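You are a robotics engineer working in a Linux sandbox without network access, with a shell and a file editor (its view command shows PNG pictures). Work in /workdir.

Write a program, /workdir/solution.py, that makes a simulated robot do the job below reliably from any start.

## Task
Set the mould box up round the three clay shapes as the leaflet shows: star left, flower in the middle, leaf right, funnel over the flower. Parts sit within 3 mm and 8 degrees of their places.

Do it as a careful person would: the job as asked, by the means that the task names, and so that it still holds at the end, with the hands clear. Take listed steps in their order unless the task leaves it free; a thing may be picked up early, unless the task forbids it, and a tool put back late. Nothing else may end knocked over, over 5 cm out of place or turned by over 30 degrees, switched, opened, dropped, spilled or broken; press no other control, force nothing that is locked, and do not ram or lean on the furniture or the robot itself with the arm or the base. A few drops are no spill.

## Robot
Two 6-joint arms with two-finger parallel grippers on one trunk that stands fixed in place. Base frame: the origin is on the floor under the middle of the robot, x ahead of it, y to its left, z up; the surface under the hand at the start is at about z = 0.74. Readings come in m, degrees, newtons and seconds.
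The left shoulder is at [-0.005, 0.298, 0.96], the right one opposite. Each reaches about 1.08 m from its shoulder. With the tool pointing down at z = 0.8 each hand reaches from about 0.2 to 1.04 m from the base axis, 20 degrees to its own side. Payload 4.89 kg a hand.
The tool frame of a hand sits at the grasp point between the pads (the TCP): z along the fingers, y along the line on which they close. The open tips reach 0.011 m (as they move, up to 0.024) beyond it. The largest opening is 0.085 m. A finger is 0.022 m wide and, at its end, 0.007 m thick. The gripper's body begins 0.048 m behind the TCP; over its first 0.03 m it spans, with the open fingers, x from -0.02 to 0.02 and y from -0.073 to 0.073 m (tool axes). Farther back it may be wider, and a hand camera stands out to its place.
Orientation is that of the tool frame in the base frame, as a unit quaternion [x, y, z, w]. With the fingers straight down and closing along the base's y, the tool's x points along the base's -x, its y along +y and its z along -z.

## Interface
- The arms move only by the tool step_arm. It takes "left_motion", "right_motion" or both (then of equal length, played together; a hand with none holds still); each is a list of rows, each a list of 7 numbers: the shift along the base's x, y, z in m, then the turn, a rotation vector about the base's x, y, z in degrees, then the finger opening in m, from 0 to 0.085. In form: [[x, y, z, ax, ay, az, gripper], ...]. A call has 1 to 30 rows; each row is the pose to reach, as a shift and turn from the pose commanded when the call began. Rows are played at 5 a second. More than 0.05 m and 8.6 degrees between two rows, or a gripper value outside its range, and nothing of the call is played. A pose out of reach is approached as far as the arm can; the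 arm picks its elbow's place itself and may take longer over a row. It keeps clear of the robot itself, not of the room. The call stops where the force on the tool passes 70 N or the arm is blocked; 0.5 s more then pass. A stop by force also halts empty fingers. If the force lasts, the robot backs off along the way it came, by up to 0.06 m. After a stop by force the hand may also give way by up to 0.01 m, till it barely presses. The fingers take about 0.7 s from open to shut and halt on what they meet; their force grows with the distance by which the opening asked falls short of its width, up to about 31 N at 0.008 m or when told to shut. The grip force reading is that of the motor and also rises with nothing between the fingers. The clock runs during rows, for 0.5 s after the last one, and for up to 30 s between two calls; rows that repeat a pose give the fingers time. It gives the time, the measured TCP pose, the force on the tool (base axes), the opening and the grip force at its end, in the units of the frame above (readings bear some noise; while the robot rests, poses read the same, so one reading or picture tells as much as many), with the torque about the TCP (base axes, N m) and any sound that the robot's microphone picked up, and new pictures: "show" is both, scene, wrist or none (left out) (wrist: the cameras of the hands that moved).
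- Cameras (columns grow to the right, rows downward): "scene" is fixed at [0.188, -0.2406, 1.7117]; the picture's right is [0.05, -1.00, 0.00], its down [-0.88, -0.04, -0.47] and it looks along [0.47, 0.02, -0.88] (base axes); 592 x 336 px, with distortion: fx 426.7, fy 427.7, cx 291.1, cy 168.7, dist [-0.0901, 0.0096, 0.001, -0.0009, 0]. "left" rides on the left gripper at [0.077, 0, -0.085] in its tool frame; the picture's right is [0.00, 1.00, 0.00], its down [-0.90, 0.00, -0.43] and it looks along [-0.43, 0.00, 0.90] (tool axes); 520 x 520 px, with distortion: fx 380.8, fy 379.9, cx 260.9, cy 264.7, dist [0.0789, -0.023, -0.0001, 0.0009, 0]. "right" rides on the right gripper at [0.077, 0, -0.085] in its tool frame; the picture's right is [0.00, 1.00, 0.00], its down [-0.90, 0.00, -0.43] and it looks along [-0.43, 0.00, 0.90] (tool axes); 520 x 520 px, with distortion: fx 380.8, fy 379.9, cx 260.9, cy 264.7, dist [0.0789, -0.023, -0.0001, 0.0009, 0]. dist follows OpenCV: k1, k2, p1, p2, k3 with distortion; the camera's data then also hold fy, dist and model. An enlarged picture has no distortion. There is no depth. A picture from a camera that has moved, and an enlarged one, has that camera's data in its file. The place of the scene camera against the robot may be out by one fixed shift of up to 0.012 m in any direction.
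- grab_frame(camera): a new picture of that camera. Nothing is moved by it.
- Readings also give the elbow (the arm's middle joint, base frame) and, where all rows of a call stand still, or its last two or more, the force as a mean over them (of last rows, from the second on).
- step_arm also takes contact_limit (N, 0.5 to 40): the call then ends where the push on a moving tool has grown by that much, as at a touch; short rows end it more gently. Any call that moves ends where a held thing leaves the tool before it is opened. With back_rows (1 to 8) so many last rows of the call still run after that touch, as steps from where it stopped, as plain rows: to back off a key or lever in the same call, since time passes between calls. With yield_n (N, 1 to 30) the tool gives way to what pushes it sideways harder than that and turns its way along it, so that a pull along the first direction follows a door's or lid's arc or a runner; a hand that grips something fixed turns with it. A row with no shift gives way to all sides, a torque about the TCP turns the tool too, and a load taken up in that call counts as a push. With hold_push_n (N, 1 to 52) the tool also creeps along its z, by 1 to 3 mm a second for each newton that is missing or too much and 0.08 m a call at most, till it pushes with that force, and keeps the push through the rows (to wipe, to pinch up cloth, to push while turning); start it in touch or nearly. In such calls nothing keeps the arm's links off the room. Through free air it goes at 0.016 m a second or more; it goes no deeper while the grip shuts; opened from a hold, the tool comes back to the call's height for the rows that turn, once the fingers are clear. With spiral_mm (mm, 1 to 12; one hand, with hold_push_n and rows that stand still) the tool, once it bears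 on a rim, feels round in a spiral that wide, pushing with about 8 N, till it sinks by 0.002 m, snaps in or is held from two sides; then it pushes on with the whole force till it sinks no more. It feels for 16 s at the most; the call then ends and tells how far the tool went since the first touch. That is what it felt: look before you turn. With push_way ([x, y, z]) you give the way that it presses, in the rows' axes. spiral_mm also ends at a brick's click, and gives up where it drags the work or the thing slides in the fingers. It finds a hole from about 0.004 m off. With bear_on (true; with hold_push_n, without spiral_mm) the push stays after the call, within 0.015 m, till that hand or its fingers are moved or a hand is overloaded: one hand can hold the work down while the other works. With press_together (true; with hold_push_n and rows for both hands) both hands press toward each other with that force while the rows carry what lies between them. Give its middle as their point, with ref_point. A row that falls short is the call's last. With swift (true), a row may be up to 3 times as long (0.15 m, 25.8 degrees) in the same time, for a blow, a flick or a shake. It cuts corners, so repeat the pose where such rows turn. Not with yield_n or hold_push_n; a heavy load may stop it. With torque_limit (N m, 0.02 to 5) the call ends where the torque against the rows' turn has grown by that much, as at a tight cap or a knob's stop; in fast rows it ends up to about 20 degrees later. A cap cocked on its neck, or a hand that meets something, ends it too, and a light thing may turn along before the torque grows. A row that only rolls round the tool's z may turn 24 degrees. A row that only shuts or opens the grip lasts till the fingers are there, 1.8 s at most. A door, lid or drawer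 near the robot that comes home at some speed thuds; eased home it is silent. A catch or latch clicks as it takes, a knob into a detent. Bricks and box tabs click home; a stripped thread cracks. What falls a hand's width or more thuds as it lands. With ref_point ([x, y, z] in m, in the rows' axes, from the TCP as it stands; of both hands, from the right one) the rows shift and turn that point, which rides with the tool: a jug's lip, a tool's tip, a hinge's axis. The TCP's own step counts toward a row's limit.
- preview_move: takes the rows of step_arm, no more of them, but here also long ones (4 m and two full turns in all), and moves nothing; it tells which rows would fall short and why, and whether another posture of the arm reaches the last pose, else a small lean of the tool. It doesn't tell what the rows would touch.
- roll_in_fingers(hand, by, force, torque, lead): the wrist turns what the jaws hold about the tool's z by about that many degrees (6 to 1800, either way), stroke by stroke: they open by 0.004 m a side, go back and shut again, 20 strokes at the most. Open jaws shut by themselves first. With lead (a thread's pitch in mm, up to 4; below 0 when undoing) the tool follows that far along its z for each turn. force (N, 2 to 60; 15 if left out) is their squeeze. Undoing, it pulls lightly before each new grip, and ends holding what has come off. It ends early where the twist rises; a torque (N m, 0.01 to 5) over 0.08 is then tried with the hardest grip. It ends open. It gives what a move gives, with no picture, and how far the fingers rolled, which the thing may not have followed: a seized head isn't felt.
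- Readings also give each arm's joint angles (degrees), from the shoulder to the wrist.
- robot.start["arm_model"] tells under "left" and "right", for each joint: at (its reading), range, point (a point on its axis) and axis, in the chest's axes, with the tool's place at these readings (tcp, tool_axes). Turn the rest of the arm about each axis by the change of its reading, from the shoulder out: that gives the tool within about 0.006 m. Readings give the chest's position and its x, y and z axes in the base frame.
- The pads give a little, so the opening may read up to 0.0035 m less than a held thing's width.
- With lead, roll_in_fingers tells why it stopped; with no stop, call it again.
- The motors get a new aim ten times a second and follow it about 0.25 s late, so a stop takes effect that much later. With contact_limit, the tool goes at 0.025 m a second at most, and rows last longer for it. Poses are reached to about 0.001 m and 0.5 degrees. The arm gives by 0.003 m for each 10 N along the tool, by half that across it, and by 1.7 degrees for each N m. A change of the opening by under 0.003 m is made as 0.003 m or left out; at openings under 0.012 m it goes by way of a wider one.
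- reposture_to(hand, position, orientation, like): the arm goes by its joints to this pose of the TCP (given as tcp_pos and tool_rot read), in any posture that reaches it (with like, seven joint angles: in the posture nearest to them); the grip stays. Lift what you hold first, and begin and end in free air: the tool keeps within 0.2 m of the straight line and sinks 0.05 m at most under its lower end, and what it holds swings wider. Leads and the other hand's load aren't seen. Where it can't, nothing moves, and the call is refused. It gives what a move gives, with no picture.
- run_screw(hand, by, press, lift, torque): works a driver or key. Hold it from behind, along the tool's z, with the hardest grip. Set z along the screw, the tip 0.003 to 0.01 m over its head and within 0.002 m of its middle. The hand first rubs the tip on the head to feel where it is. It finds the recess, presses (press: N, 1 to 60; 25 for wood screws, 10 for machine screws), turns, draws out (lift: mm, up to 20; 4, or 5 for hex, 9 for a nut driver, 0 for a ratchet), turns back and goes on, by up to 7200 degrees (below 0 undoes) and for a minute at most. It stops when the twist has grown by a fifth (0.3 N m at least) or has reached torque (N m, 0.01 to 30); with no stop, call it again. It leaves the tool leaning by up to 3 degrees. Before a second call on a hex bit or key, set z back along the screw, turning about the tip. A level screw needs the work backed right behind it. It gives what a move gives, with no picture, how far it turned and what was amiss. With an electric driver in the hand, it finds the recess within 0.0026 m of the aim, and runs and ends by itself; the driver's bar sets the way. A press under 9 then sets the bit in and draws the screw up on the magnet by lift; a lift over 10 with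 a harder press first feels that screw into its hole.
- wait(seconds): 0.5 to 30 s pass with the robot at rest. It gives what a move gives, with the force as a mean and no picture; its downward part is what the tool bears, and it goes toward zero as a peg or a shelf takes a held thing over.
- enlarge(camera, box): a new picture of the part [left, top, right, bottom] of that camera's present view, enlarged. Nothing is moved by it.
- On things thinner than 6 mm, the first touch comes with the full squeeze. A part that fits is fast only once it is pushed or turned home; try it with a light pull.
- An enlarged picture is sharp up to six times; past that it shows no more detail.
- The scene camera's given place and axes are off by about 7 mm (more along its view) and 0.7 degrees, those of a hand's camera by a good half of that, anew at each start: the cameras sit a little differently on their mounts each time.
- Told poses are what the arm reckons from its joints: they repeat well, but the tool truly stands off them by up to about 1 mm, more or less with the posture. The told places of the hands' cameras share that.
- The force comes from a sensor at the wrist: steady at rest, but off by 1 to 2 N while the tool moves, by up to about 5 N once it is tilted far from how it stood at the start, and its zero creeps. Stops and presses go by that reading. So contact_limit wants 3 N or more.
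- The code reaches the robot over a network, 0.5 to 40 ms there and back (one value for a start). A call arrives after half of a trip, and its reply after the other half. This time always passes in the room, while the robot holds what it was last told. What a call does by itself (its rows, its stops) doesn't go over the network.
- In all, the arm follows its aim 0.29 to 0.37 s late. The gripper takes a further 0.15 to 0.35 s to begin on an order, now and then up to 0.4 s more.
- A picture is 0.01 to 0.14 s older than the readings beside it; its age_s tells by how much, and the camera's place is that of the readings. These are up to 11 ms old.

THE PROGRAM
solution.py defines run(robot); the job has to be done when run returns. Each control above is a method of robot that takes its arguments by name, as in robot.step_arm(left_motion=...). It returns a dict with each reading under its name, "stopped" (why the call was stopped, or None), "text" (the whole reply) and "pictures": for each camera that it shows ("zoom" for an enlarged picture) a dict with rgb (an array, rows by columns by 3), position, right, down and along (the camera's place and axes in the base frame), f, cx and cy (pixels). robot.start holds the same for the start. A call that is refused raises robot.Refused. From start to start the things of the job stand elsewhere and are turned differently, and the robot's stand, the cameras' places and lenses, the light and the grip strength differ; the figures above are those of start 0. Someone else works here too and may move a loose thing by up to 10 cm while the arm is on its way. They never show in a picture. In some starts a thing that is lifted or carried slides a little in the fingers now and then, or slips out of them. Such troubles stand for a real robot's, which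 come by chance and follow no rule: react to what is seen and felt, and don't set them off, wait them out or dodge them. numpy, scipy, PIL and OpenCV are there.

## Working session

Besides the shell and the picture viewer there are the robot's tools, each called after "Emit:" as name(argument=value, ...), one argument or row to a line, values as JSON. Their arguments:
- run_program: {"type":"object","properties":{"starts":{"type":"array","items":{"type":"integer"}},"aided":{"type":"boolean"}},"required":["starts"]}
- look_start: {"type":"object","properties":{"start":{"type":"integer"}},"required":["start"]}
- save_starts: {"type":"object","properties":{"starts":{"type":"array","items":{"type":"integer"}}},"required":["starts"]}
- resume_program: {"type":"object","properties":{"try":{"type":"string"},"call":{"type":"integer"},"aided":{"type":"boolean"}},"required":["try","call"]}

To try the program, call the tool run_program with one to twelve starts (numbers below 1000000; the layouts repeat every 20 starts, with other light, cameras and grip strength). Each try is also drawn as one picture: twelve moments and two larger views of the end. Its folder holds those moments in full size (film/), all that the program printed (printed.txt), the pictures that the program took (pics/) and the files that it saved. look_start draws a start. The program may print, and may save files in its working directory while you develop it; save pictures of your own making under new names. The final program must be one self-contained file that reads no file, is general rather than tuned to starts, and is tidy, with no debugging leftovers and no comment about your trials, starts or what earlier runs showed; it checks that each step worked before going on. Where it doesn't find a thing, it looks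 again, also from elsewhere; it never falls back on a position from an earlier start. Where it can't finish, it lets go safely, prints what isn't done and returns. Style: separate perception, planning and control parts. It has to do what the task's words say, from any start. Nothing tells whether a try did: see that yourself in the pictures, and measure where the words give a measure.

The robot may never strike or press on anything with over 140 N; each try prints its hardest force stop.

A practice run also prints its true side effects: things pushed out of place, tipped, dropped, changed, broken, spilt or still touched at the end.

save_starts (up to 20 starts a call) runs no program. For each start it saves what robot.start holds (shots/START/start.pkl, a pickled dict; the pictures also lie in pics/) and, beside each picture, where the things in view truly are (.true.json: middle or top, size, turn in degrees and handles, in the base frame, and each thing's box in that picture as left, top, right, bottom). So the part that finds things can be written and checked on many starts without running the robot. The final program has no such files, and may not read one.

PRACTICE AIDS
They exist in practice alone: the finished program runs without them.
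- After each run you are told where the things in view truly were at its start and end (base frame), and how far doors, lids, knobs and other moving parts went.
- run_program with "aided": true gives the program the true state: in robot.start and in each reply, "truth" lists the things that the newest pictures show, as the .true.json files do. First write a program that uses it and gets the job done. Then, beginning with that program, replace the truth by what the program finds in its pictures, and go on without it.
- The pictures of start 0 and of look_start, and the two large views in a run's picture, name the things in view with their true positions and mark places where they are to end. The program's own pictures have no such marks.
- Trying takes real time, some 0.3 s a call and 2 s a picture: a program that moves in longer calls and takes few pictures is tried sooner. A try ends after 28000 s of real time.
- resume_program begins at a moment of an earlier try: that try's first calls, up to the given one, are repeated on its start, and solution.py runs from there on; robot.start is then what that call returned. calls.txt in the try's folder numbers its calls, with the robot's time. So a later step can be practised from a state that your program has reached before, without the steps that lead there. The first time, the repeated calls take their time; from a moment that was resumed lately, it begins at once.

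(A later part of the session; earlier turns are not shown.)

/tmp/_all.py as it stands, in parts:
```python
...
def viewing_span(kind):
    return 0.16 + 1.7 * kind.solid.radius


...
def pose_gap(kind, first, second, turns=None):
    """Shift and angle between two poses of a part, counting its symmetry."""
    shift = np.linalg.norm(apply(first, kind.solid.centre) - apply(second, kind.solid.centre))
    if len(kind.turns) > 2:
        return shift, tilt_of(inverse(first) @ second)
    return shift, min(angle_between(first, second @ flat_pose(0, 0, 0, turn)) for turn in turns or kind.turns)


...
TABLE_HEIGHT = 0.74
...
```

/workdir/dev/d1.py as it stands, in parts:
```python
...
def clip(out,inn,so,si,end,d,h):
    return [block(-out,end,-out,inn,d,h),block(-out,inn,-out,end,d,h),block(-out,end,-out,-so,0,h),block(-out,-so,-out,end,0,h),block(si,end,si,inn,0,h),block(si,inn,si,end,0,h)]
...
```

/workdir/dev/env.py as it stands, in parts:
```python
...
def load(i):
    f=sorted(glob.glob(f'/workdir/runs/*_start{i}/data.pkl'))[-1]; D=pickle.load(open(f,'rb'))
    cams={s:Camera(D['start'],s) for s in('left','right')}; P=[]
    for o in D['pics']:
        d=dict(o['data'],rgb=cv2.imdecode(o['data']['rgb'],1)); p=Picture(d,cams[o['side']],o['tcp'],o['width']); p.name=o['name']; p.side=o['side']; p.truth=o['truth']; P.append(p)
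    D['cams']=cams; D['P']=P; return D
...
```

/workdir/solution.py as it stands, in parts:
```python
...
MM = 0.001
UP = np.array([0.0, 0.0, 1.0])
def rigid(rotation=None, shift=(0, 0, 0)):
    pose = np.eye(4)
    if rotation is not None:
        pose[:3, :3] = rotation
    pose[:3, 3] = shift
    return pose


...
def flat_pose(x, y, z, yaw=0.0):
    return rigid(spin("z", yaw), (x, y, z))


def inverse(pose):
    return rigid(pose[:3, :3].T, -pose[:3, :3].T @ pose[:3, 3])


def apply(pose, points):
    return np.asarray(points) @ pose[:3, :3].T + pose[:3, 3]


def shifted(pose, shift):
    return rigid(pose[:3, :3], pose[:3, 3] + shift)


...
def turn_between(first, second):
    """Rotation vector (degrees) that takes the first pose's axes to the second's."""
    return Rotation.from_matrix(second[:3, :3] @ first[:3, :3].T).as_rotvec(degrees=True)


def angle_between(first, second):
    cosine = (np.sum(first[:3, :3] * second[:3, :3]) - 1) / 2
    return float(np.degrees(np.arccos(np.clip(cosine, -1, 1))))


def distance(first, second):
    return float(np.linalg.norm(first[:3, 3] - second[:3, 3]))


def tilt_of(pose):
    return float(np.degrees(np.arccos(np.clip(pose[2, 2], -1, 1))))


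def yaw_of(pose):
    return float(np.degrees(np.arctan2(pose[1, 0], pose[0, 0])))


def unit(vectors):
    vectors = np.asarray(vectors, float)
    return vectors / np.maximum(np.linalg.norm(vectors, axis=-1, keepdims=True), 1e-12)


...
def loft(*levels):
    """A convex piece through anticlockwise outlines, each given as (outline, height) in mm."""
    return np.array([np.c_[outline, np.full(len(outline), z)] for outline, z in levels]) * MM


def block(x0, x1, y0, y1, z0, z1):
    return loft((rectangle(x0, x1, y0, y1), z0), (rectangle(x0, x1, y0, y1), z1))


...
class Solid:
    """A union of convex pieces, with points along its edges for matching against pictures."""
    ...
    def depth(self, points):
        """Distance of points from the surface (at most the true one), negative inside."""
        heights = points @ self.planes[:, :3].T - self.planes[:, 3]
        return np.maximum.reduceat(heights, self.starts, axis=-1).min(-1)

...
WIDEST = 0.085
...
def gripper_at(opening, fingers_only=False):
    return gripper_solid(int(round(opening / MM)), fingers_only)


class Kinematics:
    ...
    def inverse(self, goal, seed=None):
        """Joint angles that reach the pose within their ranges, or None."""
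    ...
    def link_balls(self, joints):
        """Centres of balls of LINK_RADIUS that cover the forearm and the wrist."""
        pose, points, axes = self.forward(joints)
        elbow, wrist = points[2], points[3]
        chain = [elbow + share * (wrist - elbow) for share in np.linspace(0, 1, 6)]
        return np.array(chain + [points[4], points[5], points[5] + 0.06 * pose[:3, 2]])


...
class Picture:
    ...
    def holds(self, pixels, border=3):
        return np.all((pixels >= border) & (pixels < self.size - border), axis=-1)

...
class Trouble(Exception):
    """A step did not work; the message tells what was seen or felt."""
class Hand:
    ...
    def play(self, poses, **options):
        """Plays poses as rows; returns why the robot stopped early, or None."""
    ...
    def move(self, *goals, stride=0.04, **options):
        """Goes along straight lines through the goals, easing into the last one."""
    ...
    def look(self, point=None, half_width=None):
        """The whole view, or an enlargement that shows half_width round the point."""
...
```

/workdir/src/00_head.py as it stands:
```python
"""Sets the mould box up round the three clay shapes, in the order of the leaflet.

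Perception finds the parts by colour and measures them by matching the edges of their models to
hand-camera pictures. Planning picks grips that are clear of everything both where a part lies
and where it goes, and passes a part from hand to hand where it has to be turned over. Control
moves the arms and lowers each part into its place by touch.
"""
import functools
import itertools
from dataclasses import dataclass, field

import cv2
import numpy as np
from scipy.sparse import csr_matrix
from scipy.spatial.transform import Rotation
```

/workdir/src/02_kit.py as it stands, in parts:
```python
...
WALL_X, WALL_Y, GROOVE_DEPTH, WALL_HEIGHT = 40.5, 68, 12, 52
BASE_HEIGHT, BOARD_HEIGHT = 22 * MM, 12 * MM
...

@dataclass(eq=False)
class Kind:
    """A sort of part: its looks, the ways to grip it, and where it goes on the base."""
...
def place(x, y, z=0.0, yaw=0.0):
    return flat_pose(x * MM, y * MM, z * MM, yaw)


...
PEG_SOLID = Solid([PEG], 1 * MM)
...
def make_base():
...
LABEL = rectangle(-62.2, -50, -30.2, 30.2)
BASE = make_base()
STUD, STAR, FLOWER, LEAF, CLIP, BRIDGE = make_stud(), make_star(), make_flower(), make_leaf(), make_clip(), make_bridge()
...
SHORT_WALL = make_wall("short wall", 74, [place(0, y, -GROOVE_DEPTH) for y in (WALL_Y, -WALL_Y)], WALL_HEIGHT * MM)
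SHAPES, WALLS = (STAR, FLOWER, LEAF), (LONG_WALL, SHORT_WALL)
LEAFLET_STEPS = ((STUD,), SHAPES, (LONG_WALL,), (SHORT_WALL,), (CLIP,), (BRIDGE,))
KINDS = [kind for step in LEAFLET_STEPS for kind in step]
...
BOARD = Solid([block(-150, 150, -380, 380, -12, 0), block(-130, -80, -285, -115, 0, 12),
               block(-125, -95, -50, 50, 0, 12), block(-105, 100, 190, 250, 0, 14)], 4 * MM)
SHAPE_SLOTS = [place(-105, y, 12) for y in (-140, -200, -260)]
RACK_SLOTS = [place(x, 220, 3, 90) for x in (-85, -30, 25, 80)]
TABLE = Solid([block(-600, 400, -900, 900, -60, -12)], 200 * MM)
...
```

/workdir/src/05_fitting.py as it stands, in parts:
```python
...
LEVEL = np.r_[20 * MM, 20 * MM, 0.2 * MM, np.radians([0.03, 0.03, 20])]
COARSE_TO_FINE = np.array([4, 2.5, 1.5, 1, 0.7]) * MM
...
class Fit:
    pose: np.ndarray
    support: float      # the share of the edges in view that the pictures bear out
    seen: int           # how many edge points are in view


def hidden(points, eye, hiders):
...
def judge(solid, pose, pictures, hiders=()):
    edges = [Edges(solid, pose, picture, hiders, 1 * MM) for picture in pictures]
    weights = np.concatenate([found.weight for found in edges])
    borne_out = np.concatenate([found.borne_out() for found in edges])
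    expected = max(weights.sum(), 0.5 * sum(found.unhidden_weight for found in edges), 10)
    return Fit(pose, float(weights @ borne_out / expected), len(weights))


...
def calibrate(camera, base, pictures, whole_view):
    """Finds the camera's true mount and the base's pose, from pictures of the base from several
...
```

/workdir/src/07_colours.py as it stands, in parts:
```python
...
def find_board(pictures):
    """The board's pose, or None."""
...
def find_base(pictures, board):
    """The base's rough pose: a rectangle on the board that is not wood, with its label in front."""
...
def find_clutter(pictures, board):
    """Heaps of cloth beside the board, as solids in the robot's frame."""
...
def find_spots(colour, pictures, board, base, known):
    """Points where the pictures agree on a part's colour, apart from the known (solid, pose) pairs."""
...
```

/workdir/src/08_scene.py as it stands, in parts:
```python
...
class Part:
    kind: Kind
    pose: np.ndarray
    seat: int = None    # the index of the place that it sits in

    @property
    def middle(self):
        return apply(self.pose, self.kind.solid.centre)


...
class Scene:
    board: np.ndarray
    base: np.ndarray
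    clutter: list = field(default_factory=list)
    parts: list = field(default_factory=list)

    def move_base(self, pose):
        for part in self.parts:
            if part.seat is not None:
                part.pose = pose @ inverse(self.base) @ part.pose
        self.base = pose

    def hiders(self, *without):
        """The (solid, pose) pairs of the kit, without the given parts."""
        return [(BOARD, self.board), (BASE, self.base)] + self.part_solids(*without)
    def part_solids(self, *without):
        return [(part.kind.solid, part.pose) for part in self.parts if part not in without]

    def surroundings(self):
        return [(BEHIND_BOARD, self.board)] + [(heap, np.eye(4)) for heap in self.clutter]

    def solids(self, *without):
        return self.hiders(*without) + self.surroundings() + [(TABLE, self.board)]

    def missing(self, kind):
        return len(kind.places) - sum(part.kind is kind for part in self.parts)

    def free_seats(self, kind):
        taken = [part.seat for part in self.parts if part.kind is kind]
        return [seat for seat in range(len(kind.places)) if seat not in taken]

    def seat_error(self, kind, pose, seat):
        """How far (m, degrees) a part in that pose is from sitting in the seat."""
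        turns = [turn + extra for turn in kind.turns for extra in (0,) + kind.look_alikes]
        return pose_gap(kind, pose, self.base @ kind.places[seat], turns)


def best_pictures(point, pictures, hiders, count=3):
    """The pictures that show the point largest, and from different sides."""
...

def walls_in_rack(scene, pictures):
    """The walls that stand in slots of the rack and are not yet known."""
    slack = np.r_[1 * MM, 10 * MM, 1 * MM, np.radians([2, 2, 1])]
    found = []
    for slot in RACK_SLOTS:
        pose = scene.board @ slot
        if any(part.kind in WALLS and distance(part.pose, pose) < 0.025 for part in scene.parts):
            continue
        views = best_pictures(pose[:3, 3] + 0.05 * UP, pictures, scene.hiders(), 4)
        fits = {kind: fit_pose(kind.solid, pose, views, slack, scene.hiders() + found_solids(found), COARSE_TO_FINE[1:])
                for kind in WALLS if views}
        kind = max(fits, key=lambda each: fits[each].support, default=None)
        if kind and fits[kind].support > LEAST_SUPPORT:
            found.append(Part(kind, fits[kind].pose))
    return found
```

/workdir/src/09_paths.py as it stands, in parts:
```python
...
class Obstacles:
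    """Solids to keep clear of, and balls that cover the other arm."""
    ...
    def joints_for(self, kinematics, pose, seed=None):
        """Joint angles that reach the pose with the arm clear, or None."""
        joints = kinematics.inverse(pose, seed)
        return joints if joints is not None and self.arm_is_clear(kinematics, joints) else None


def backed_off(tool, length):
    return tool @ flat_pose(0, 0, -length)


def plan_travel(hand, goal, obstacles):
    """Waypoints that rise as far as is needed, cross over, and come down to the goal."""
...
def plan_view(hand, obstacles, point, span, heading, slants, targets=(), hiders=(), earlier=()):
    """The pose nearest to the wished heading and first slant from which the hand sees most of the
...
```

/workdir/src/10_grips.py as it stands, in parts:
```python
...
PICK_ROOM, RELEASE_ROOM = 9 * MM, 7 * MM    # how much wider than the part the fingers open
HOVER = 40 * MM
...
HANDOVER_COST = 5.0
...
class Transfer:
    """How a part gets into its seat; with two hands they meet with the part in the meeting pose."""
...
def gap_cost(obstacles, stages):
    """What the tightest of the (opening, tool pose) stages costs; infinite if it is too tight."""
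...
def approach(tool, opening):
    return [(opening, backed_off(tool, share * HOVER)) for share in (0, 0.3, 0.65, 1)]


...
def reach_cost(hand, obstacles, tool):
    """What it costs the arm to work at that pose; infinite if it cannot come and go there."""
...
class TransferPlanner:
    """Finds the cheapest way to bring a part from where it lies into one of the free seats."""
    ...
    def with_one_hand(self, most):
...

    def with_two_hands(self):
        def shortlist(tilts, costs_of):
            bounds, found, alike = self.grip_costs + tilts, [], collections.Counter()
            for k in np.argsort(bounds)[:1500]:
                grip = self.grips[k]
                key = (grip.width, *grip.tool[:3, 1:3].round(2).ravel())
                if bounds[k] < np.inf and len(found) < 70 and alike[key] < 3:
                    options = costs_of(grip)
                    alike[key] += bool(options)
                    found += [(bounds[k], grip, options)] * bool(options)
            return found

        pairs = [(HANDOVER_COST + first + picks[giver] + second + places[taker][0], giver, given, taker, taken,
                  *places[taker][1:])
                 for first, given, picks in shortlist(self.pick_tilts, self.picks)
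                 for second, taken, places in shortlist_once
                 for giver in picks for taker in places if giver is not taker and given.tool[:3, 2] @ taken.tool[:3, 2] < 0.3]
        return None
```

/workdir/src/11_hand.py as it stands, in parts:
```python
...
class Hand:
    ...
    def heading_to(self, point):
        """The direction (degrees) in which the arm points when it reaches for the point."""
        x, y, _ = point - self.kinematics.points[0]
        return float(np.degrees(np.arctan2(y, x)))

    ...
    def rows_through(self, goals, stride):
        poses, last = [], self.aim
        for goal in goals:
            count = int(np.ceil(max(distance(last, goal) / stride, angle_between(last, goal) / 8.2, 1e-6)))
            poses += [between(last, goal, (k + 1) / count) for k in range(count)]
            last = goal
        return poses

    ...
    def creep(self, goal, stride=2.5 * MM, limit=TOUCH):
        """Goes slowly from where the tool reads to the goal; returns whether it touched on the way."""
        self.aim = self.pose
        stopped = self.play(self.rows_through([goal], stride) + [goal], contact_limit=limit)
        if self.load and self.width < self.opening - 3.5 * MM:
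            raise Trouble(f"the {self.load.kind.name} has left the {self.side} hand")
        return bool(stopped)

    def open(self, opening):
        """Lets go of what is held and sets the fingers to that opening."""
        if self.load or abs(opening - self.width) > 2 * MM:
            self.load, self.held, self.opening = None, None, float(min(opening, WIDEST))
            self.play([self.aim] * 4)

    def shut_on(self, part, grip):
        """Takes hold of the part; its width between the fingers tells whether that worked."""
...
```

```bash
cd /workdir; python3 - <<'E'
s=open('src/10_grips.py').read()
s=s[:s.index('    def with_two_hands')]+'''    def shortlist(self, tilts, options_of):
        """The cheapest workable grips, a few of each direction, with what options_of gives for them."""
        bounds, found, alike = self.grip_costs + tilts, [], collections.Counter()
        for k in np.argsort(bounds)[:1500]:
            grip = self.grips[k]
            direction = (grip.width, *grip.tool[:3, 1:3].round(2).ravel())
            options = bounds[k] < np.inf and len(found) < 60 and alike[direction] < 3 and options_of(grip)
            if options:
                alike[direction] += 1
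                found.append((bounds[k], grip, options))
        return found

    def with_two_hands(self):
        firsts = self.shortlist(self.pick_tilts, self.picks)
        seconds = self.shortlist(self.place_tilts, lambda grip: self.places(grip, self.hands))
        transfers = [Transfer(HANDOVER_COST + first + picks[giver] + second + places[taker][0],
                              giver, given, taker, taken, *places[taker][1:])
                     for (first, given, picks), (second, taken, places) in itertools.product(firsts, seconds)
                     for giver, taker in itertools.product(picks, places)
                     if giver is not taker and given.tool[:3, 2] @ taken.tool[:3, 2] < 0.3]
        fitting = (transfer for transfer in sorted(transfers, key=lambda transfer: transfer.cost)
                   if grips_go_together(transfer.pick_grip, transfer.place_grip))
        for transfer in itertools.islice(fitting, 12):
            transfer.meeting = plan_meeting(transfer, self.round_pick, self.base[2, 3] + 0.2)
            if transfer.meeting is not None:
                return transfer
        return None

    def cheapest(self):
        """The best transfer, or None."""
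        direct = self.with_one_hand(HANDOVER_COST + 8)
        if direct and direct.cost < HANDOVER_COST + 2:
            return direct
        return min(filter(None, (direct, self.with_two_hands())), key=lambda transfer: transfer.cost, default=None)


def grips_go_together(given, taken):
    """Whether one hand can take hold, and the other let go and leave, without the two touching."""
    return all(gap_cost(Obstacles([(gripper_at(still.width), still.tool)]),
                        [(moving.width, moving.tool)] + approach(moving.tool, moving.width + PICK_ROOM)) < 0.6
               for still, moving in ((given, taken), (taken, given)))


def plan_meeting(transfer, obstacles, height):
    """The part's pose in which both arms can hold it with ease, or None."""
    sides = ((transfer.picker, transfer.pick_grip), (transfer.placer, transfer.place_grip))
    angles = list(itertools.product(range(0, 360, 15), range(45, 181, 15), range(0, 360, 30)))
    turns = Rotation.from_euler("ZYZ", angles, degrees=True).as_matrix() @ transfer.pick_grip.tool[:3, :3].T
    costs = np.zeros(len(turns))
    for hand, grip in sides:
        tools = turns @ grip.tool[:3, :3]
        costs -= tools[:, :, 2] @ unit([0.4, -np.sign(hand.rest[1, 3]), -0.6]) + 0.25 * tools[:, 2, 0]
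    best, found = (np.inf, None), 0
    for k, x in itertools.product(np.argsort(costs)[:300], (0.45, 0.55, 0.65)):
        meeting = rigid(turns[k], (x, 0, height))
        cost = costs[k]
        for hand, grip in sides:
            tool = meeting @ grip.tool
            if cost < best[0]:
                far = obstacles.joints_for(hand.kinematics, backed_off(tool, 3 * HOVER))
                cost += np.inf if far is None else reach_cost(hand, obstacles, tool)
        if cost < best[0]:
            best = cost, meeting
        found += best[1] is not None
        if found > 120:
            break
    return best[1]
'''
open('src/10_grips.py','w').write(s)
s=open('src/00_head.py').read().replace('import functools','import collections\nimport functools'); open('src/00_head.py','w').write(s)
s=open('src/08_scene.py').read()
s=s[:s.index('def walls_in_rack')]+'''def recheck_parts(scene, pictures):
    """Forgets the parts that are no longer where they were, and unseats those that have shifted."""
    for part in list(scene.parts):
        views = best_pictures(part.middle, pictures, [], 4)
        if views:
            fit = fit_pose(part.kind.solid, part.pose, views, NEARBY, scene.hiders(part), COARSE_TO_FINE[1:])
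            if fit.seen > 30 and fit.support < LEAST_SUPPORT * fit.in_sight - 0.1:
                scene.parts.remove(part)
            elif fit.in_sight > 0.9 and part.seat is not None and not scene.sits(part.kind, fit.pose, part.seat, 1.6):
                part.pose, part.seat = fit.pose, None


def find_walls_in_rack(scene, pictures):
    slack = np.r_[1 * MM, 10 * MM, 1 * MM, np.radians([2, 2, 1])]
    for slot in RACK_SLOTS:
        pose = scene.board @ slot
        views = best_pictures(pose[:3, 3] + 0.05 * UP, pictures, scene.hiders(), 4)
        if views and not any(part.kind in WALLS and distance(part.pose, pose) < 0.025 for part in scene.parts):
            fit, kind = max(((fit_pose(kind.solid, pose, views, slack, scene.hiders(), COARSE_TO_FINE[1:]), kind)
                             for kind in WALLS), key=lambda pair: pair[0].support)
            if fit.support > LEAST_SUPPORT and scene.missing(kind):
                scene.parts.append(Part(kind, fit.pose))


def identify(scene, colour, sightings):
    """Adds the missing parts of that colour that fit best at the (spot, pictures) sightings."""
    fits = [(search_pose(kind, spot, views, scene.hiders()), kind) for spot, views in sightings if views
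            for kind in KINDS if kind.colour == colour and scene.missing(kind)]
    for fit, kind in sorted(fits, key=lambda pair: -pair[0].support):
        part = Part(kind, fit.pose)
        if fit.support > LEAST_SUPPORT and scene.missing(kind) and not scene.holds(part.middle):
            part.seat = next((seat for seat in scene.free_seats(kind) if scene.sits(kind, fit.pose, seat)), None)
            scene.parts.append(part)


def unexplained_spots(scene, colour, pictures):
    """Spots of a colour of which parts are missing, where no known part is."""
    if not any(scene.missing(kind) for kind in KINDS if kind.colour == colour):
        return []
    known = scene.surroundings() + scene.part_solids() + [(LABEL_SOLID, scene.base)]
    return [spot for spot in find_spots(colour, pictures, scene.board, scene.base, known) if not scene.holds(spot)][:6]


def take_stock(scene, pictures):
    """Brings the scene's list of parts up to date with pictures of the whole board."""
    recheck_parts(scene, pictures)
    find_walls_in_rack(scene, pictures)
    for colour in COLOURS:
        spots = unexplained_spots(scene, colour, pictures)
        identify(scene, colour, [(spot, best_pictures(spot, pictures, scene.hiders())) for spot in spots])


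def turn_peg_by_slot(scene, part):
    """Where the part stands in a slot, gives its peg the slot's direction; returns whether it does."""
    for slot in [scene.board @ slot for slot in SHAPE_SLOTS] + [scene.base @ kind.places[0] for kind in SHAPES]:
        for turn in (0,) + part.kind.look_alikes:
            pose = part.pose @ flat_pose(0, 0, 0, turn)
            shift, angle = pose_gap(part.kind, pose, slot)
            if shift < 5 * MM and angle < 12:
                part.pose = pose
                return True
    return False


def turn_peg_by_sight(scene, part, pictures):
    """Gives the part's peg the direction that the pictures show; returns whether they show it clearly."""
    poses = [part.pose @ flat_pose(0, 0, 0, turn) for turn in (0,) + part.kind.look_alikes]
    slack = np.r_[[0.3 * MM] * 3, np.radians([0.5, 0.5, 1])]
    fits = [fit_pose(PEG_SOLID, pose, pictures, slack, scene.hiders(part) + [(part.kind.solid, pose)], [1 * MM] * 2)
            for pose in poses]
    scores = np.array([fit.support / max(fit.in_sight, 0.1) * (fit.seen > 8) for fit in fits])
    part.pose = poses[scores.argmax()]
    return scores.max() > 0.4 and scores.max() > np.sort(scores)[-2] + 0.15


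def seat_shift(scene, target, pictures, hiders):
    """How far the tops of the walls that a part has to meet stand off their places."""
    slack = np.r_[0.2 * MM, 0.5 * MM, 0.1 * MM, np.radians([1, 0.1, 0.3])]
    shifts = collections.defaultdict(list)
    for wall in scene.parts:
        if wall.kind in WALLS and wall.seat is not None:
            pose, corner = scene.base @ wall.kind.places[wall.seat], wall.kind.solid.corners.max(0)
            along, across, _ = apply(inverse(pose), target[:3, 3])
            top = np.array([np.clip(along, -corner[0], corner[0]), 0, corner[2]])
            if np.hypot(along - top[0], across) < 45 * MM:
                fit = fit_pose(wall.kind.solid, pose, pictures, slack, scene.hiders(wall) + hiders,
                               COARSE_TO_FINE[2:], axes=pose[:3, :3])
                if fit.support > LEAST_SUPPORT * fit.in_sight:
                    shifts[wall.kind].append(pose[:3, 1] * ((apply(fit.pose, top) - apply(pose, top)) @ pose[:3, 1]))
    return sum((np.mean(values, axis=0) for values in shifts.values()), np.zeros(3))
'''
s=s.replace('''    def seat_error(self, kind, pose, seat):
        """How far (m, degrees) a part in that pose is from sitting in the seat."""
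        turns = [turn + extra for turn in kind.turns for extra in (0,) + kind.look_alikes]
        return pose_gap(kind, pose, self.base @ kind.places[seat], turns)
''','''    def holds(self, point):
        """Whether a known part is at that point."""
        return any(solid.depth(apply(inverse(pose), point)) < 5 * MM for solid, pose in self.part_solids())

    def seat_error(self, kind, pose, seat):
        """How far (m, degrees) a part in that pose is from sitting in the seat."""
        turns = [turn + extra for turn in kind.turns for extra in (0,) + kind.look_alikes]
        return pose_gap(kind, pose, self.base @ kind.places[seat], turns)

    def sits(self, kind, pose, seat, leniency=1.0):
        shift, angle = self.seat_error(kind, pose, seat)
        return shift < 1.6 * MM * leniency and angle < 4.5 * leniency
''')
s=s.replace('''@dataclass(eq=False)
class Part:''','''COLOURS = ("blue", "pink", "orange", "brown", "pale")
LEAST_SUPPORT = 0.45


@dataclass(eq=False)
class Part:''')
s=s.replace('''    seat: int = None    # the index of the place that it sits in
''','''    seat: int = None        # the index of the place that it sits in
    measured: bool = False  # whether its pose is known from close by
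''')
open('src/08_scene.py','w').write(s)
s=open('src/05_fitting.py').read()
s=s.replace('''    seen: int           # how many edge points are in view
''','''    seen: int           # how many edge points are in view
    in_sight: float     # the most support there could be; under 1 where other things hide much of it
''')
s=s.replace("float(weights @ borne_out / expected), len(weights))","float(weights @ borne_out / expected), len(weights), float(weights.sum() / expected))")
s=s.replace("LEVEL = ","NEARBY = np.r_[[3 * MM] * 3, np.radians([8, 8, 8])]\nLEVEL = ")
open('src/05_fitting.py','w').write(s)
s=open('src/02_kit.py').read()
s=s.replace("BASE = make_base()","LABEL_SOLID = Solid([loft((LABEL, -1), (LABEL, 0))], 10 * MM)\nBASE = make_base()")
open('src/02_kit.py','w').write(s)
E
cat > src/12_looking.py <<'E'
# =============================================================================================
# Control: moving the two hands about and looking
# =============================================================================================

OVERVIEWS = ((0.62, 0.15), (0.62, -0.2), (0.75, -0.3), (0.75, 0.25), (0.48, -0.3), (0.48, 0.25))
CALIBRATION_VIEWS = ((0.27, 0, 45), (0.26, 80, 30), (0.26, -80, 30), (0.25, 0, 12))     # span, turn, slant
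STOCK_VIEWS = ((-0.05, 0.2, 0, 28), (-0.04, 0.16, -75, 22), (-0.08, -0.02, -40, 30),    # x, y, heading, slant
               (-0.05, -0.27, 0, 28), (-0.06, -0.22, 65, 28), (-0.02, -0.2, -60, 25), (-0.1, -0.06, 35, 25))
UNKNOWN_GROUND = Solid([block(0, 1500, -1000, 1000, 0, 950)], 500 * MM)


class Crew:
    """The two hands and what they know of the scene."""

    def __init__(self, robot):
        self.hands = self.left, self.right = Hand(robot, "left"), Hand(robot, "right")
        self.scene = None
        self.stock_takings = 0

    def other(self, hand):
        return self.right if hand is self.left else self.left

    def nearer_hand(self, point):
        return min(self.hands, key=lambda hand: np.linalg.norm(point - hand.kinematics.points[0]))

    def obstacles(self, hand, with_other=False):
        other = self.other(hand)
        solids = self.scene.solids(hand.load, other.load) if self.scene else [(UNKNOWN_GROUND, np.eye(4))]
        if not with_other:
            return Obstacles(solids)
        solids += [(gripper_at(other.opening), other.pose), (other.load.kind.solid, other.pose @ other.held)]
        return Obstacles(solids, other.kinematics.link_balls(other.joints))

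    def park(self, hand):
        if distance(hand.aim, hand.rest) > 0.01:
            hand.move(*plan_travel(hand, hand.rest, self.obstacles(hand)), stride=0.045)

    def travel(self, hand, goal):
        """Takes the hand to the goal, after the other one has made room unless it holds something."""
        other = self.other(hand)
        if not other.load:
            self.park(other)
        path = plan_travel(hand, goal, self.obstacles(hand, with_other=bool(other.load)))
        hand.move(*path, stride=0.03 if hand.load else 0.045)

    def view(self, hand, point, span, heading, slants, half_width=None, **wishes):
        """A list with a picture of the point from about that side; empty if the hand finds no view."""
        hand.open(WIDEST)
        pose = plan_view(hand, self.obstacles(hand), point, span, heading, slants, **wishes)
        if pose is None:
            return []
        self.travel(hand, pose)
        return [hand.look(None if half_width is None else point, half_width)]

    def find_kit(self):
        """Finds the board and the base, and calibrates both hand cameras on the base."""
        overview, base = [], None
        for x, y in OVERVIEWS:
            point = np.array([x, y, TABLE_HEIGHT])
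            overview += self.view(self.nearer_hand(point), point, 0.52, 0, (10, 20, 30))
            board = find_board(overview) if len(overview) > 1 else None
            base = None if board is None else find_base(overview, board)
            if base is not None:
                break
        if base is None:
            raise Trouble("the board with the base is not in view")
        self.scene = Scene(board, base, find_clutter(overview, board))
        self.scene.unknown = [(UNKNOWN_PARTS, board)]
        for hand in self.right, self.left:
            middle, pictures = self.scene.base[:3, 3], []
            for span, turn, slant in CALIBRATION_VIEWS:
                pictures += self.view(hand, middle, span, hand.heading_to(middle) + turn, (slant, slant + 10), 0.115)
            fit = calibrate(hand.camera, self.scene.base, pictures, hand.look())
            if fit.support < 0.6:
                raise Trouble(f"the base does not match its model in the {hand.side} camera")
            self.scene.base = fit.pose
        board[2, 3] = self.scene.base[2, 3] - BASE_HEIGHT
        starts = [board @ place(x, 0) for x in (0, -10, 10)]
        self.scene.board = max((fit_pose(BOARD, start, overview, LEVEL, reaches=2.5 * COARSE_TO_FINE) for start in starts),
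                               key=lambda fit: fit.support).pose

    def survey(self):
        """Looks over the whole board, each time from a little elsewhere, and lists the parts."""
        scene, pictures = self.scene, []
        turn, span = ((0, 0.38), (25, 0.44), (-25, 0.34))[self.stock_takings % 3]
        self.stock_takings += 1
        scene.unknown = [(UNKNOWN_PARTS, scene.board)]
        for x, y, heading, slant in STOCK_VIEWS:
            point = apply(scene.board, [x, y, 0])
            pictures += self.view(self.left if y > -0.04 else self.right, point, span, heading + turn, (slant, slant + 10))
        if not self.refit_base(pictures, LEVEL, 2 * COARSE_TO_FINE):
            base = find_base(pictures, scene.board)
            scene.move_base(scene.base if base is None else base)
            if not self.refit_base(pictures, LEVEL, 2.5 * COARSE_TO_FINE):
                raise Trouble("the base is not in view")
        scene.clutter = find_clutter(pictures, scene.board)
        take_stock(scene, pictures)
        for colour in COLOURS:
            for spot in unexplained_spots(scene, colour, pictures):
                kinds = [kind for kind in KINDS if kind.colour == colour and scene.missing(kind)]
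                if kinds and not scene.holds(spot):
                    largest = max(kinds, key=lambda kind: kind.solid.radius)
                    identify(scene, colour, [(spot, self.close_ups(self.nearer_hand(spot), spot, largest))])
        scene.unknown = []

    def refit_base(self, pictures, slack, reaches, hiders=(), without=()):
        """Moves the base, and what sits on it, to where the pictures show it, if they do."""
        scene = self.scene
        fit = fit_pose(BASE, scene.base, pictures, slack, scene.part_solids(*without) + list(hiders), reaches)
        if fit.support > LEAST_SUPPORT * fit.in_sight and fit.seen > 30:
            scene.move_base(fit.pose)
            return True
        return False

    def close_ups(self, hand, point, kind, part=None):
        """Two enlarged pictures of a part of that kind at the point, from different sides."""
        targets = apply(part.pose, kind.solid.points[::15]) if part else point[None]
        hiders, pictures = self.scene.hiders(part), []
        for turn in (-35, 40):
            pictures += self.view(hand, point, viewing_span(kind), hand.heading_to(point) + turn, (35, 25, 48, 12),
                                  kind.solid.radius + 0.018, targets=targets, hiders=hiders, earlier=pictures)
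        if not pictures:
            raise Trouble(f"the {hand.side} hand finds no view of the {kind.name}")
        return pictures

    def measure(self, hand, part):
        """Finds the part's exact pose from close by, with the way its peg lies."""
        scene, kind = self.scene, part.kind
        pictures, hiders = self.close_ups(hand, part.middle, kind, part), scene.hiders(part)
        fit = fit_pose(kind.solid, part.pose, pictures, NEARBY, hiders)
        if kind in SHAPES or fit.support < 0.65 * fit.in_sight:
            fresh = search_pose(kind, part.middle, pictures, hiders)
            fit = fresh if fresh.support > fit.support + 0.03 else fit
        if fit.support < LEAST_SUPPORT * fit.in_sight or fit.seen < 30:
            scene.parts.remove(part)
            raise Trouble(f"the {kind.name} is no longer where it was")
        part.pose, part.measured = fit.pose, hand
        if kind.look_alikes and not turn_peg_by_slot(scene, part):
            pictures = list(pictures)
            for turn in (0, 50, -50):
                if turn_peg_by_sight(scene, part, pictures):
                    break
                peg = apply(part.pose, PEG_SOLID.points[::3])
                pictures += self.view(hand, peg.mean(0), 0.24, hand.heading_to(part.middle) + turn, (70, 58, 78, 45), 0.03,
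                                      targets=peg, hiders=scene.hiders(), earlier=pictures[2:])
            else:
                turn_peg_by_sight(scene, part, pictures)
E
cat > src/13_assembly.py <<'E'
# =============================================================================================
# Control: the assembly
# =============================================================================================

FEELING_OFFSETS = np.array([(0, 0), (0, 0), (1, 0), (-1, 0), (0, 1), (0, -1), (2, 0), (-2, 0)]) * 0.8 * MM
ENGAGED = 4.5 * MM
MOST_TROUBLES = 14


class Assembler(Crew):
    def assemble(self):
        """Works through the leaflet, taking stock anew after every trouble."""
        self.find_kit()
        doubtful, troubles = True, 0
        while True:
            try:
                if doubtful:
                    self.survey()
                doubtful = False
                step = self.open_step()
                if step:
                    self.mount(self.choose_part(step))
                elif self.final_check():
                    return
            except Trouble as trouble:
                print("Trouble:", trouble)
                doubtful, troubles = True, troubles + 1
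                if troubles > MOST_TROUBLES:
                    raise
                self.free_hands()

    def open_step(self):
        """The kinds that still have free seats in the first unfinished step of the leaflet."""
        steps = ([kind for kind in step if self.scene.free_seats(kind)] for step in LEAFLET_STEPS)
        return next(filter(None, steps), None)

    def choose_part(self, kinds):
        """The loose part to mount next. Of the shapes, that which the others would hinder most."""
        scene = self.scene
        parts = [part for part in scene.parts if part.kind in kinds and part.seat is None]
        if not parts:
            raise Trouble("not found: " + ", ".join(kind.name for kind in kinds))
        if kinds[0] not in SHAPES or len(parts) == 1:
            return min(parts, key=lambda part: (part.tries, part.middle[0]))

        def hindrance(part):
            if not part.measured:
                self.measure(self.nearer_hand(part.middle), part)
            others = [(kind.solid, scene.base @ kind.places[0]) for kind in kinds if kind is not part.kind]
            transfer = TransferPlanner(scene, part, self.hands, others).with_one_hand(HANDOVER_COST + 8)
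            return -part.tries, transfer.cost if transfer else np.inf

        return max(parts, key=hindrance)

    def mount(self, part):
        part.tries += 1
        hand = part.measured or self.nearer_hand(part.middle)
        for _ in range(2):
            if part.measured is not hand:
                self.measure(hand, part)
            transfer = TransferPlanner(self.scene, part, self.hands).cheapest()
            if transfer is None:
                part.measured = None
                raise Trouble(f"no grip brings the {part.kind.name} into its place")
            if transfer.picker is hand:
                break
            hand = transfer.picker
        part.measured = None
        self.pick(transfer.picker, part, transfer.pick_grip)
        if transfer.meeting is not None:
            self.hand_over(part, transfer)
        self.insert(transfer.placer, part, transfer)
        self.confirm(transfer.placer, part, transfer)
        print(f"The {part.kind.name} is in place.")

    def sight(self, hand, part, slack, hiders=()):
        """The part's fit in one enlarged picture from where the hand is."""
        picture = hand.look(part.middle, part.kind.solid.radius + 0.012)
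        return fit_pose(part.kind.solid, part.pose, [picture], slack, self.scene.hiders(part) + list(hiders))

    def take(self, hand, part, grip, slack, hiders=()):
        """Comes to the part, makes sure of its pose, and shuts the fingers on it."""
        hand.open(grip.width + PICK_ROOM)
        self.travel(hand, backed_off(part.pose @ grip.tool, HOVER))
        fit = self.sight(hand, part, slack, hiders)
        shift, angle = pose_gap(part.kind, fit.pose, part.pose)
        if fit.support < (LEAST_SUPPORT - 0.1) * fit.in_sight or shift > 5 * MM or angle > 10:
            raise Trouble(f"the {part.kind.name} is no longer where it was")
        part.pose = fit.pose
        tool = part.pose @ grip.tool
        if hand.creep(backed_off(tool, 12 * MM), 4 * MM) or hand.creep(tool, 2 * MM):
            hand.move(backed_off(hand.aim, HOVER), stride=0.01)
            raise Trouble(f"the {hand.side} hand met something on its way to the {part.kind.name}")
        hand.shut_on(part, grip)

    def pick(self, hand, part, grip):
        self.take(hand, part, grip, np.r_[[0.7 * MM] * 3, np.radians([0.7] * 3)])
        hand.move(shifted(hand.aim, 0.02 * UP), stride=5 * MM)

    def hand_over(self, part, transfer):
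        giver, taker = transfer.picker, transfer.placer
        self.travel(giver, transfer.meeting @ inverse(giver.held))
        self.measure_load(giver)
        part.pose = giver.pose @ giver.held
        hiders = [(gripper_at(giver.opening), giver.pose)]
        taker.open(transfer.place_grip.width + PICK_ROOM)
        self.travel(taker, backed_off(part.pose @ transfer.place_grip.tool, 3 * HOVER))
        self.take(taker, part, transfer.place_grip, np.r_[[1.5 * MM] * 3, np.radians([3] * 3)], hiders)
        giver.open(giver.width + PICK_ROOM)
        giver.move(backed_off(giver.aim, 3 * HOVER), stride=0.012)

    def measure_load(self, hand):
        """Finds how the part lies between the fingers, also where it has slid."""
        part, solid = hand.load, hand.load.kind.solid
        part.pose = hand.pose @ hand.held
        picture = hand.look(part.middle, solid.radius + 0.006)
        hiders, axes = self.scene.hiders(part), hand.pose[:3, :3]
        firm = np.r_[0.8 * MM, 0.4 * MM, 0.6 * MM, np.radians([0.6, 2.5, 2])]
        loose = np.r_[4 * MM, 0.4 * MM, 4 * MM, np.radians([1, 15, 8])]
        fit = fit_pose(solid, part.pose, [picture], firm, hiders, COARSE_TO_FINE[1:], axes=axes)
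        slid = fit_pose(solid, part.pose, [picture], loose, hiders, np.r_[7 * MM, COARSE_TO_FINE], axes=axes)
        fit = slid if slid.support > fit.support + 0.08 else fit
        if fit.support < (LEAST_SUPPORT - 0.1) * fit.in_sight:
            raise Trouble(f"the {part.kind.name} does not lie in the fingers as it was taken")
        part.pose, hand.held = fit.pose, inverse(hand.pose) @ fit.pose

    def measure_seat(self, hand, target, earlier):
        """Looks at the base past the held part; returns the pose that the part has to come to."""
        part, scene = hand.load, self.scene
        part.pose = hand.pose @ hand.held
        earlier.append(hand.look((scene.base @ target)[:3, 3], 0.1))
        slack = np.r_[5 * MM, 5 * MM, 0.3 * MM, np.radians([0.03, 0.03, 3])]
        if not self.refit_base(earlier[-1:], slack, np.r_[6 * MM, COARSE_TO_FINE]):
            raise Trouble("the base is no longer where it was")
        goal = scene.base @ target
        if part.kind in (SHORT_WALL, CLIP, BRIDGE):
            return shifted(goal, seat_shift(scene, goal, earlier[-1:], []))
        return goal

    def insert(self, hand, part, transfer):
        """Lowers the part into its seat by touch, feeling round it where it lands on the rim."""
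        def tool_at(height, offset=np.zeros(3)):
            return shifted(goal, UP * height + offset) @ inverse(hand.held)

        entry, pictures = part.kind.entry, []
        goal = self.scene.base @ transfer.target
        self.travel(hand, tool_at(entry + HOVER))
        self.measure_load(hand)
        goal = self.measure_seat(hand, transfer.target, pictures)
        hand.move(tool_at(entry + 16 * MM))
        height = entry
        for ahead, aside in FEELING_OFFSETS:
            hand.creep(tool_at(height + 7 * MM), 3 * MM, 2 * TOUCH)
            self.measure_load(hand)
            goal = self.measure_seat(hand, transfer.target, pictures)
            facing_way = unit((hand.pose @ hand.camera.mount)[:3, 2] * (1, 1, 0))
            offset = ahead * facing_way + aside * np.cross(UP, facing_way)
            hand.creep(tool_at(height + 2.5 * MM, offset), 1.5 * MM)
            hand.creep(tool_at(0, offset), 1.2 * MM)
            height = min((hand.pose @ hand.held)[2, 3] - goal[2, 3], entry)
            if height < min(entry, GROOVE_DEPTH * MM) - ENGAGED:
                break
            hand.move(shifted(hand.aim, 11 * MM * UP), stride=4 * MM)
        else:
            raise Trouble(f"the {part.kind.name} does not go into its place")
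        hand.open(hand.width + RELEASE_ROOM)
        part.pose = goal
        hand.move(backed_off(hand.aim, HOVER), stride=8 * MM)

    def confirm(self, hand, part, transfer):
        """Checks that the part sits in its seat, from close by if the first look leaves doubt."""
        scene, kind = self.scene, part.kind
        slack = np.r_[3 * MM, 3 * MM, 0.3 * MM, np.radians([0.03, 0.03, 3])]
        self.refit_base([hand.look(part.middle, 0.1)], slack, COARSE_TO_FINE)
        part.pose = scene.base @ transfer.target
        fit = self.sight(hand, part, np.r_[0.7 * MM, 0.7 * MM, 4 * MM, np.radians([4, 4, 4])])
        if fit.support < LEAST_SUPPORT * fit.in_sight or not scene.sits(kind, fit.pose, transfer.seat):
            self.measure(hand, part)
            if not scene.sits(kind, part.pose, transfer.seat, 1.3):
                shift, angle = scene.seat_error(kind, part.pose, transfer.seat)
                raise Trouble(f"the {kind.name} sits {shift / MM:.1f} mm and {angle:.0f} degrees off its place")
        part.pose, part.seat = scene.base @ transfer.target, transfer.seat

    def final_check(self):
        """Looks at the finished mould from all round; returns whether every part still sits."""
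        middle, pictures = self.scene.base[:3, 3] + 0.03 * UP, []
        hand = self.nearer_hand(middle)
        for turn, slant in ((0, 8), (0, 35), (80, 25), (-80, 25)):
            pictures += self.view(hand, middle, 0.28, turn, (slant, slant + 10), 0.11)
        self.refit_base(pictures, LEVEL, COARSE_TO_FINE)
        recheck_parts(self.scene, pictures)
        return self.open_step() is None

    def put_down(self, hand):
        """Sets the held part down, upright if it can be, on the nearest free spot."""
        part, obstacles = hand.load, self.obstacles(hand)
        pose = hand.pose @ hand.held
        below = apply(pose, part.kind.solid.corners)[:, 2].min() - pose[2, 3]
        spots = [apply(self.scene.board, [x, y, -BOARD_HEIGHT]) for x in (-0.22, -0.28) for y in np.arange(-0.3, 0.31, 0.05)]
        for spot in sorted(spots, key=lambda spot: np.linalg.norm(spot - pose[:3, 3])):
            tool = rigid(pose[:3, :3], spot - below * UP) @ inverse(hand.held)
            above = shifted(tool, 0.02 * UP)
            others = Obstacles(self.scene.part_solids(part))
            if others.gap(gripper_at(WIDEST), tool, 0.02) >= 0.02 and others.gap(part.kind.solid, tool @ hand.held, 0.03) >= 0.03:
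                if obstacles.joints_for(hand.kinematics, above) is not None:
                    self.travel(hand, above)
                    hand.creep(shifted(tool, -8 * MM * UP), 1.5 * MM)
                    break
        part.pose = hand.pose @ hand.held
        hand.open(hand.width + PICK_ROOM)
        hand.move(backed_off(hand.aim, HOVER), stride=0.01)

    def free_hands(self):
        """Puts down whatever is still held, and takes both hands out of the way."""
        for hand in sorted(self.hands, key=lambda hand: bool(hand.load)):
            try:
                if hand.load and hand.width > hand.opening - 3.5 * MM:
                    self.put_down(hand)
            except Trouble as trouble:
                print("Trouble:", trouble)
            if hand.load:
                hand.open(hand.opening + PICK_ROOM)
            try:
                self.park(hand)
            except Trouble as trouble:
                print("Trouble:", trouble)
                hand.play(hand.rows_through([shifted(hand.aim, 0.1 * UP)], 0.02))

    def undone(self):
        counts = {kind: len(self.scene.free_seats(kind) if self.scene else kind.places) for kind in KINDS}
        return [f"{count} x {kind.name}" for kind, count in counts.items() if count]


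def run(robot):
    assembler = Assembler(robot)
    try:
        assembler.assemble()
    except (Trouble, robot.Refused) as trouble:
        print("Giving up:", trouble)
    assembler.free_hands()
    undone = assembler.undone()
    print("Not in place: " + ", ".join(undone) if undone else "The mould box is set up.")
E
python3 - <<'E'
s=open('/workdir/src/08_scene.py').read()
s=s.replace("    measured: bool = False  # whether its pose is known from close by\n","    measured: object = None  # the hand that has measured its pose from close by\n    tries: int = 0\n")
s=s.replace("    parts: list = field(default_factory=list)\n","    parts: list = field(default_factory=list)\n    unknown: list = field(default_factory=list)     # room that parts not yet found may take up\n")
s=s.replace("self.surroundings() + [(TABLE, self.board)]","self.surroundings() + self.unknown + [(TABLE, self.board)]")
open('/workdir/src/08_scene.py','w').write(s)
s=open('/workdir/src/02_kit.py').read()
s+="UNKNOWN_PARTS = Solid([block(-300, 160, -450, 450, -12, 45), block(-110, 110, -110, 300, -12, 65)], 200 * MM)\n"
open('/workdir/src/02_kit.py','w').write(s)
E
cat > dev/debug.py <<'E'
# ---- development recorder (never part of the final file)
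import pickle as _pk, time as _tm, traceback as _tb
_LOG=[]; _PICS=[]; _ST={'t':0,'where':[]}
def _say(*a): _LOG.append(f"[{_ST['t']:.0f}s cpu{_tm.process_time():.0f}] "+' '.join(str(x) for x in a))
np.set_printoptions(suppress=True,precision=2,linewidth=200)
def _pp(p): return f"{(p[:3,3]*1e3).round(1)} t{tilt_of(p):.1f} y{yaw_of(p):.1f}"
def _wrap(cls,name,after=None):
    f=getattr(cls,name)
    def g(self,*a,**k):
        _ST['where'].append(name)
        try:
            r=f(self,*a,**k)
            if after: after(self,r,*a,**k)
            return r
        except Trouble as e:
            if not getattr(e,'seen',0): e.seen=1; _say('TROUBLE in','/'.join(_ST['where']),e)
            raise
        finally: _ST['where'].pop()
    setattr(cls,name,g)
_look=Hand.look
def _look2(self,*a):
    p=_look(self,*a); p.n=len(_PICS); sc=_ST['A'].scene
    _PICS.append(dict(where='/'.join(_ST['where']),side=self.side,jpg=cv2.imencode('.png',p.rgb)[1],tool=p.tool,f=p.f,centre=p.centre,opening=p.opening,truth=_ST.get('truth'),held=self.held,load=self.load and self.load.kind.name,
      scene=sc and dict(board=sc.board.copy(),base=sc.base.copy(),parts=[(q.kind.name,q.pose.copy(),q.seat) for q in sc.parts]),call=_ST.get('n')))
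    return p
Hand.look=_look2
_FITS=[]
_fp=fit_pose; _sp=search_pose
def _name(s): return next((k.name for k in KINDS if k.solid is s),{id(BASE):'base',id(BOARD):'board',id(PEG_SOLID):'peg'}.get(id(s),'?'))
def fit_pose(solid,pose,pictures,*a,**k):
    r=_fp(solid,pose,pictures,*a,**k)
    if not _ST.get('quiet'):
        _FITS.append((_name(solid),[p.n for p in pictures],pose,r.pose))
        _say('   fit',len(_FITS)-1,_name(solid),'pics',[p.n for p in pictures],f'sup {r.support:.2f}/{r.in_sight:.2f} n{r.seen} d',((apply(r.pose,solid.centre)-apply(pose,solid.centre))*1e3).round(1),turn_between(pose,r.pose).round(1))
    return r
def search_pose(kind,spot,pictures,*a,**k):
    _ST['quiet']=1; r=_sp(kind,spot,pictures,*a,**k); _ST['quiet']=0; _FITS.append((kind.name,[p.n for p in pictures],r.pose,r.pose))
    _say('   search',len(_FITS)-1,kind.name,(spot*1e3).round(),'pics',[p.n for p in pictures],f'sup {r.support:.2f}/{r.in_sight:.2f}',_pp(r.pose)); return r
_wrap(Crew,'find_kit',lambda s,r:_say('kit base',_pp(s.scene.base),'board',_pp(s.scene.board)))
_wrap(Crew,'survey',lambda s,r:_say('survey',[(p.kind.name,p.seat,*(p.middle*1e3).round().astype(int).tolist(),round(tilt_of(p.pose))) for p in s.scene.parts],'missing',[k.name for k in KINDS if s.scene.missing(k)]))
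_wrap(Crew,'measure',lambda s,r,h,p:_say('measured',h.side,p.kind.name,(p.middle*1e3).round(1),_pp(p.pose)))
_wrap(TransferPlanner,'cheapest',lambda s,r:_say('PLAN',s.kind.name,r and f"cost {r.cost:.1f} {r.picker.side}->{r.placer.side} w {r.pick_grip.width*1e3:.0f}/{r.place_grip.width*1e3:.0f} gripcost {r.pick_grip.cost:.1f} tilt {180-tilt_of(s.part.pose@r.pick_grip.tool):.0f}/{180-tilt_of(r.place_grip.tool):.0f} seat {r.seat} tcp {(r.place_grip.tool[:3,3]*1e3).round(1)}"))
_wrap(Hand,'creep',lambda s,r,g,*a:_say('  creep','TOUCH' if r else '','err',((s.pose[:3,3]-g[:3,3])*1e3).round(2),f"{angle_between(s.pose,g):.2f}",'F',np.round(s.reading[s.side+'_ft_force'],1),'call',_ST['n']))
_wrap(Hand,'shut_on',lambda s,r,p,g:_say(' shut',f'{s.width*1e3:.1f} vs {g.width*1e3:.1f}'))
for _n in('take','hand_over','measure_load','measure_seat','insert','confirm','final_check','put_down','mount','choose_part','free_hands'): _wrap(Assembler,_n,(lambda n:lambda s,r,*a,**k:_say('done',n,'call',_ST['n']) if n in('insert','mount','hand_over','put_down','final_check') else None)(_n))
_init=Assembler.__init__
def _init2(s,r): _ST['A']=s; _init(s,r)
Assembler.__init__=_init2
_run=run
def run(robot):
    class Spy:
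        start=robot.start; Refused=robot.Refused
        def __getattr__(s,n):
            def f(**k):
                r=getattr(robot,n)(**k); _ST['n']=_ST.get('n',0)+1; _ST['t']=r.get('time',_ST['t'])
                if 'truth' in r and r.get('pictures'): _ST['truth']=r['truth']
                if r.get('stopped') and 'contact_limit' not in k: _say('STOPPED',r['stopped'],'call',_ST['n'])
                if r.get('stopped') and 'contact_limit' in k: _say('  stop:',str(r['stopped'])[:70])
                for line in r.get('text','').splitlines():
                    if 'sound' in line or 'heard' in line or 'short' in line: _say('TEXT',line[:200])
                return r
            return f
    try: _run(Spy())
    except Exception: _say(_tb.format_exc()); print(_tb.format_exc()[-900:])
    A=_ST['A']; open('log.txt','w').write('\n'.join(_LOG)+'\n')
    _pk.dump(dict(start={k:v for k,v in robot.start.items() if k!='text'},pics=_PICS,fits=_FITS,mounts={h.side:h.camera.mount for h in A.hands}),open('rec.pkl','wb'))
E
cat > dev/build.sh <<'E'
#!/bin/bash
# build.sh [debug] [extra]
cd /workdir; python3 - "$@" <<'P'
import glob,sys
s='\n\n'.join(open(f).read().rstrip('\n')+'\n' for f in sorted(glob.glob('src/*.py')))
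for a in sys.argv[1:]: s+='\n\n'+open(f'dev/{a}.py').read()
compile(s,'solution.py','exec'); open('solution.py','w').write(s); print(len(s.splitlines()),'lines')
P
E
chmod +x dev/build.sh; dev/build.sh debug; python3 -c "import solution"; python3 -m pyflakes solution.py 2>&1 | head; df -h /workdir | tail -1
```

```text
2036 lines
python3.13: No module named pyflakes
/dev/vda        252G  2.2G   80G   3% /
```

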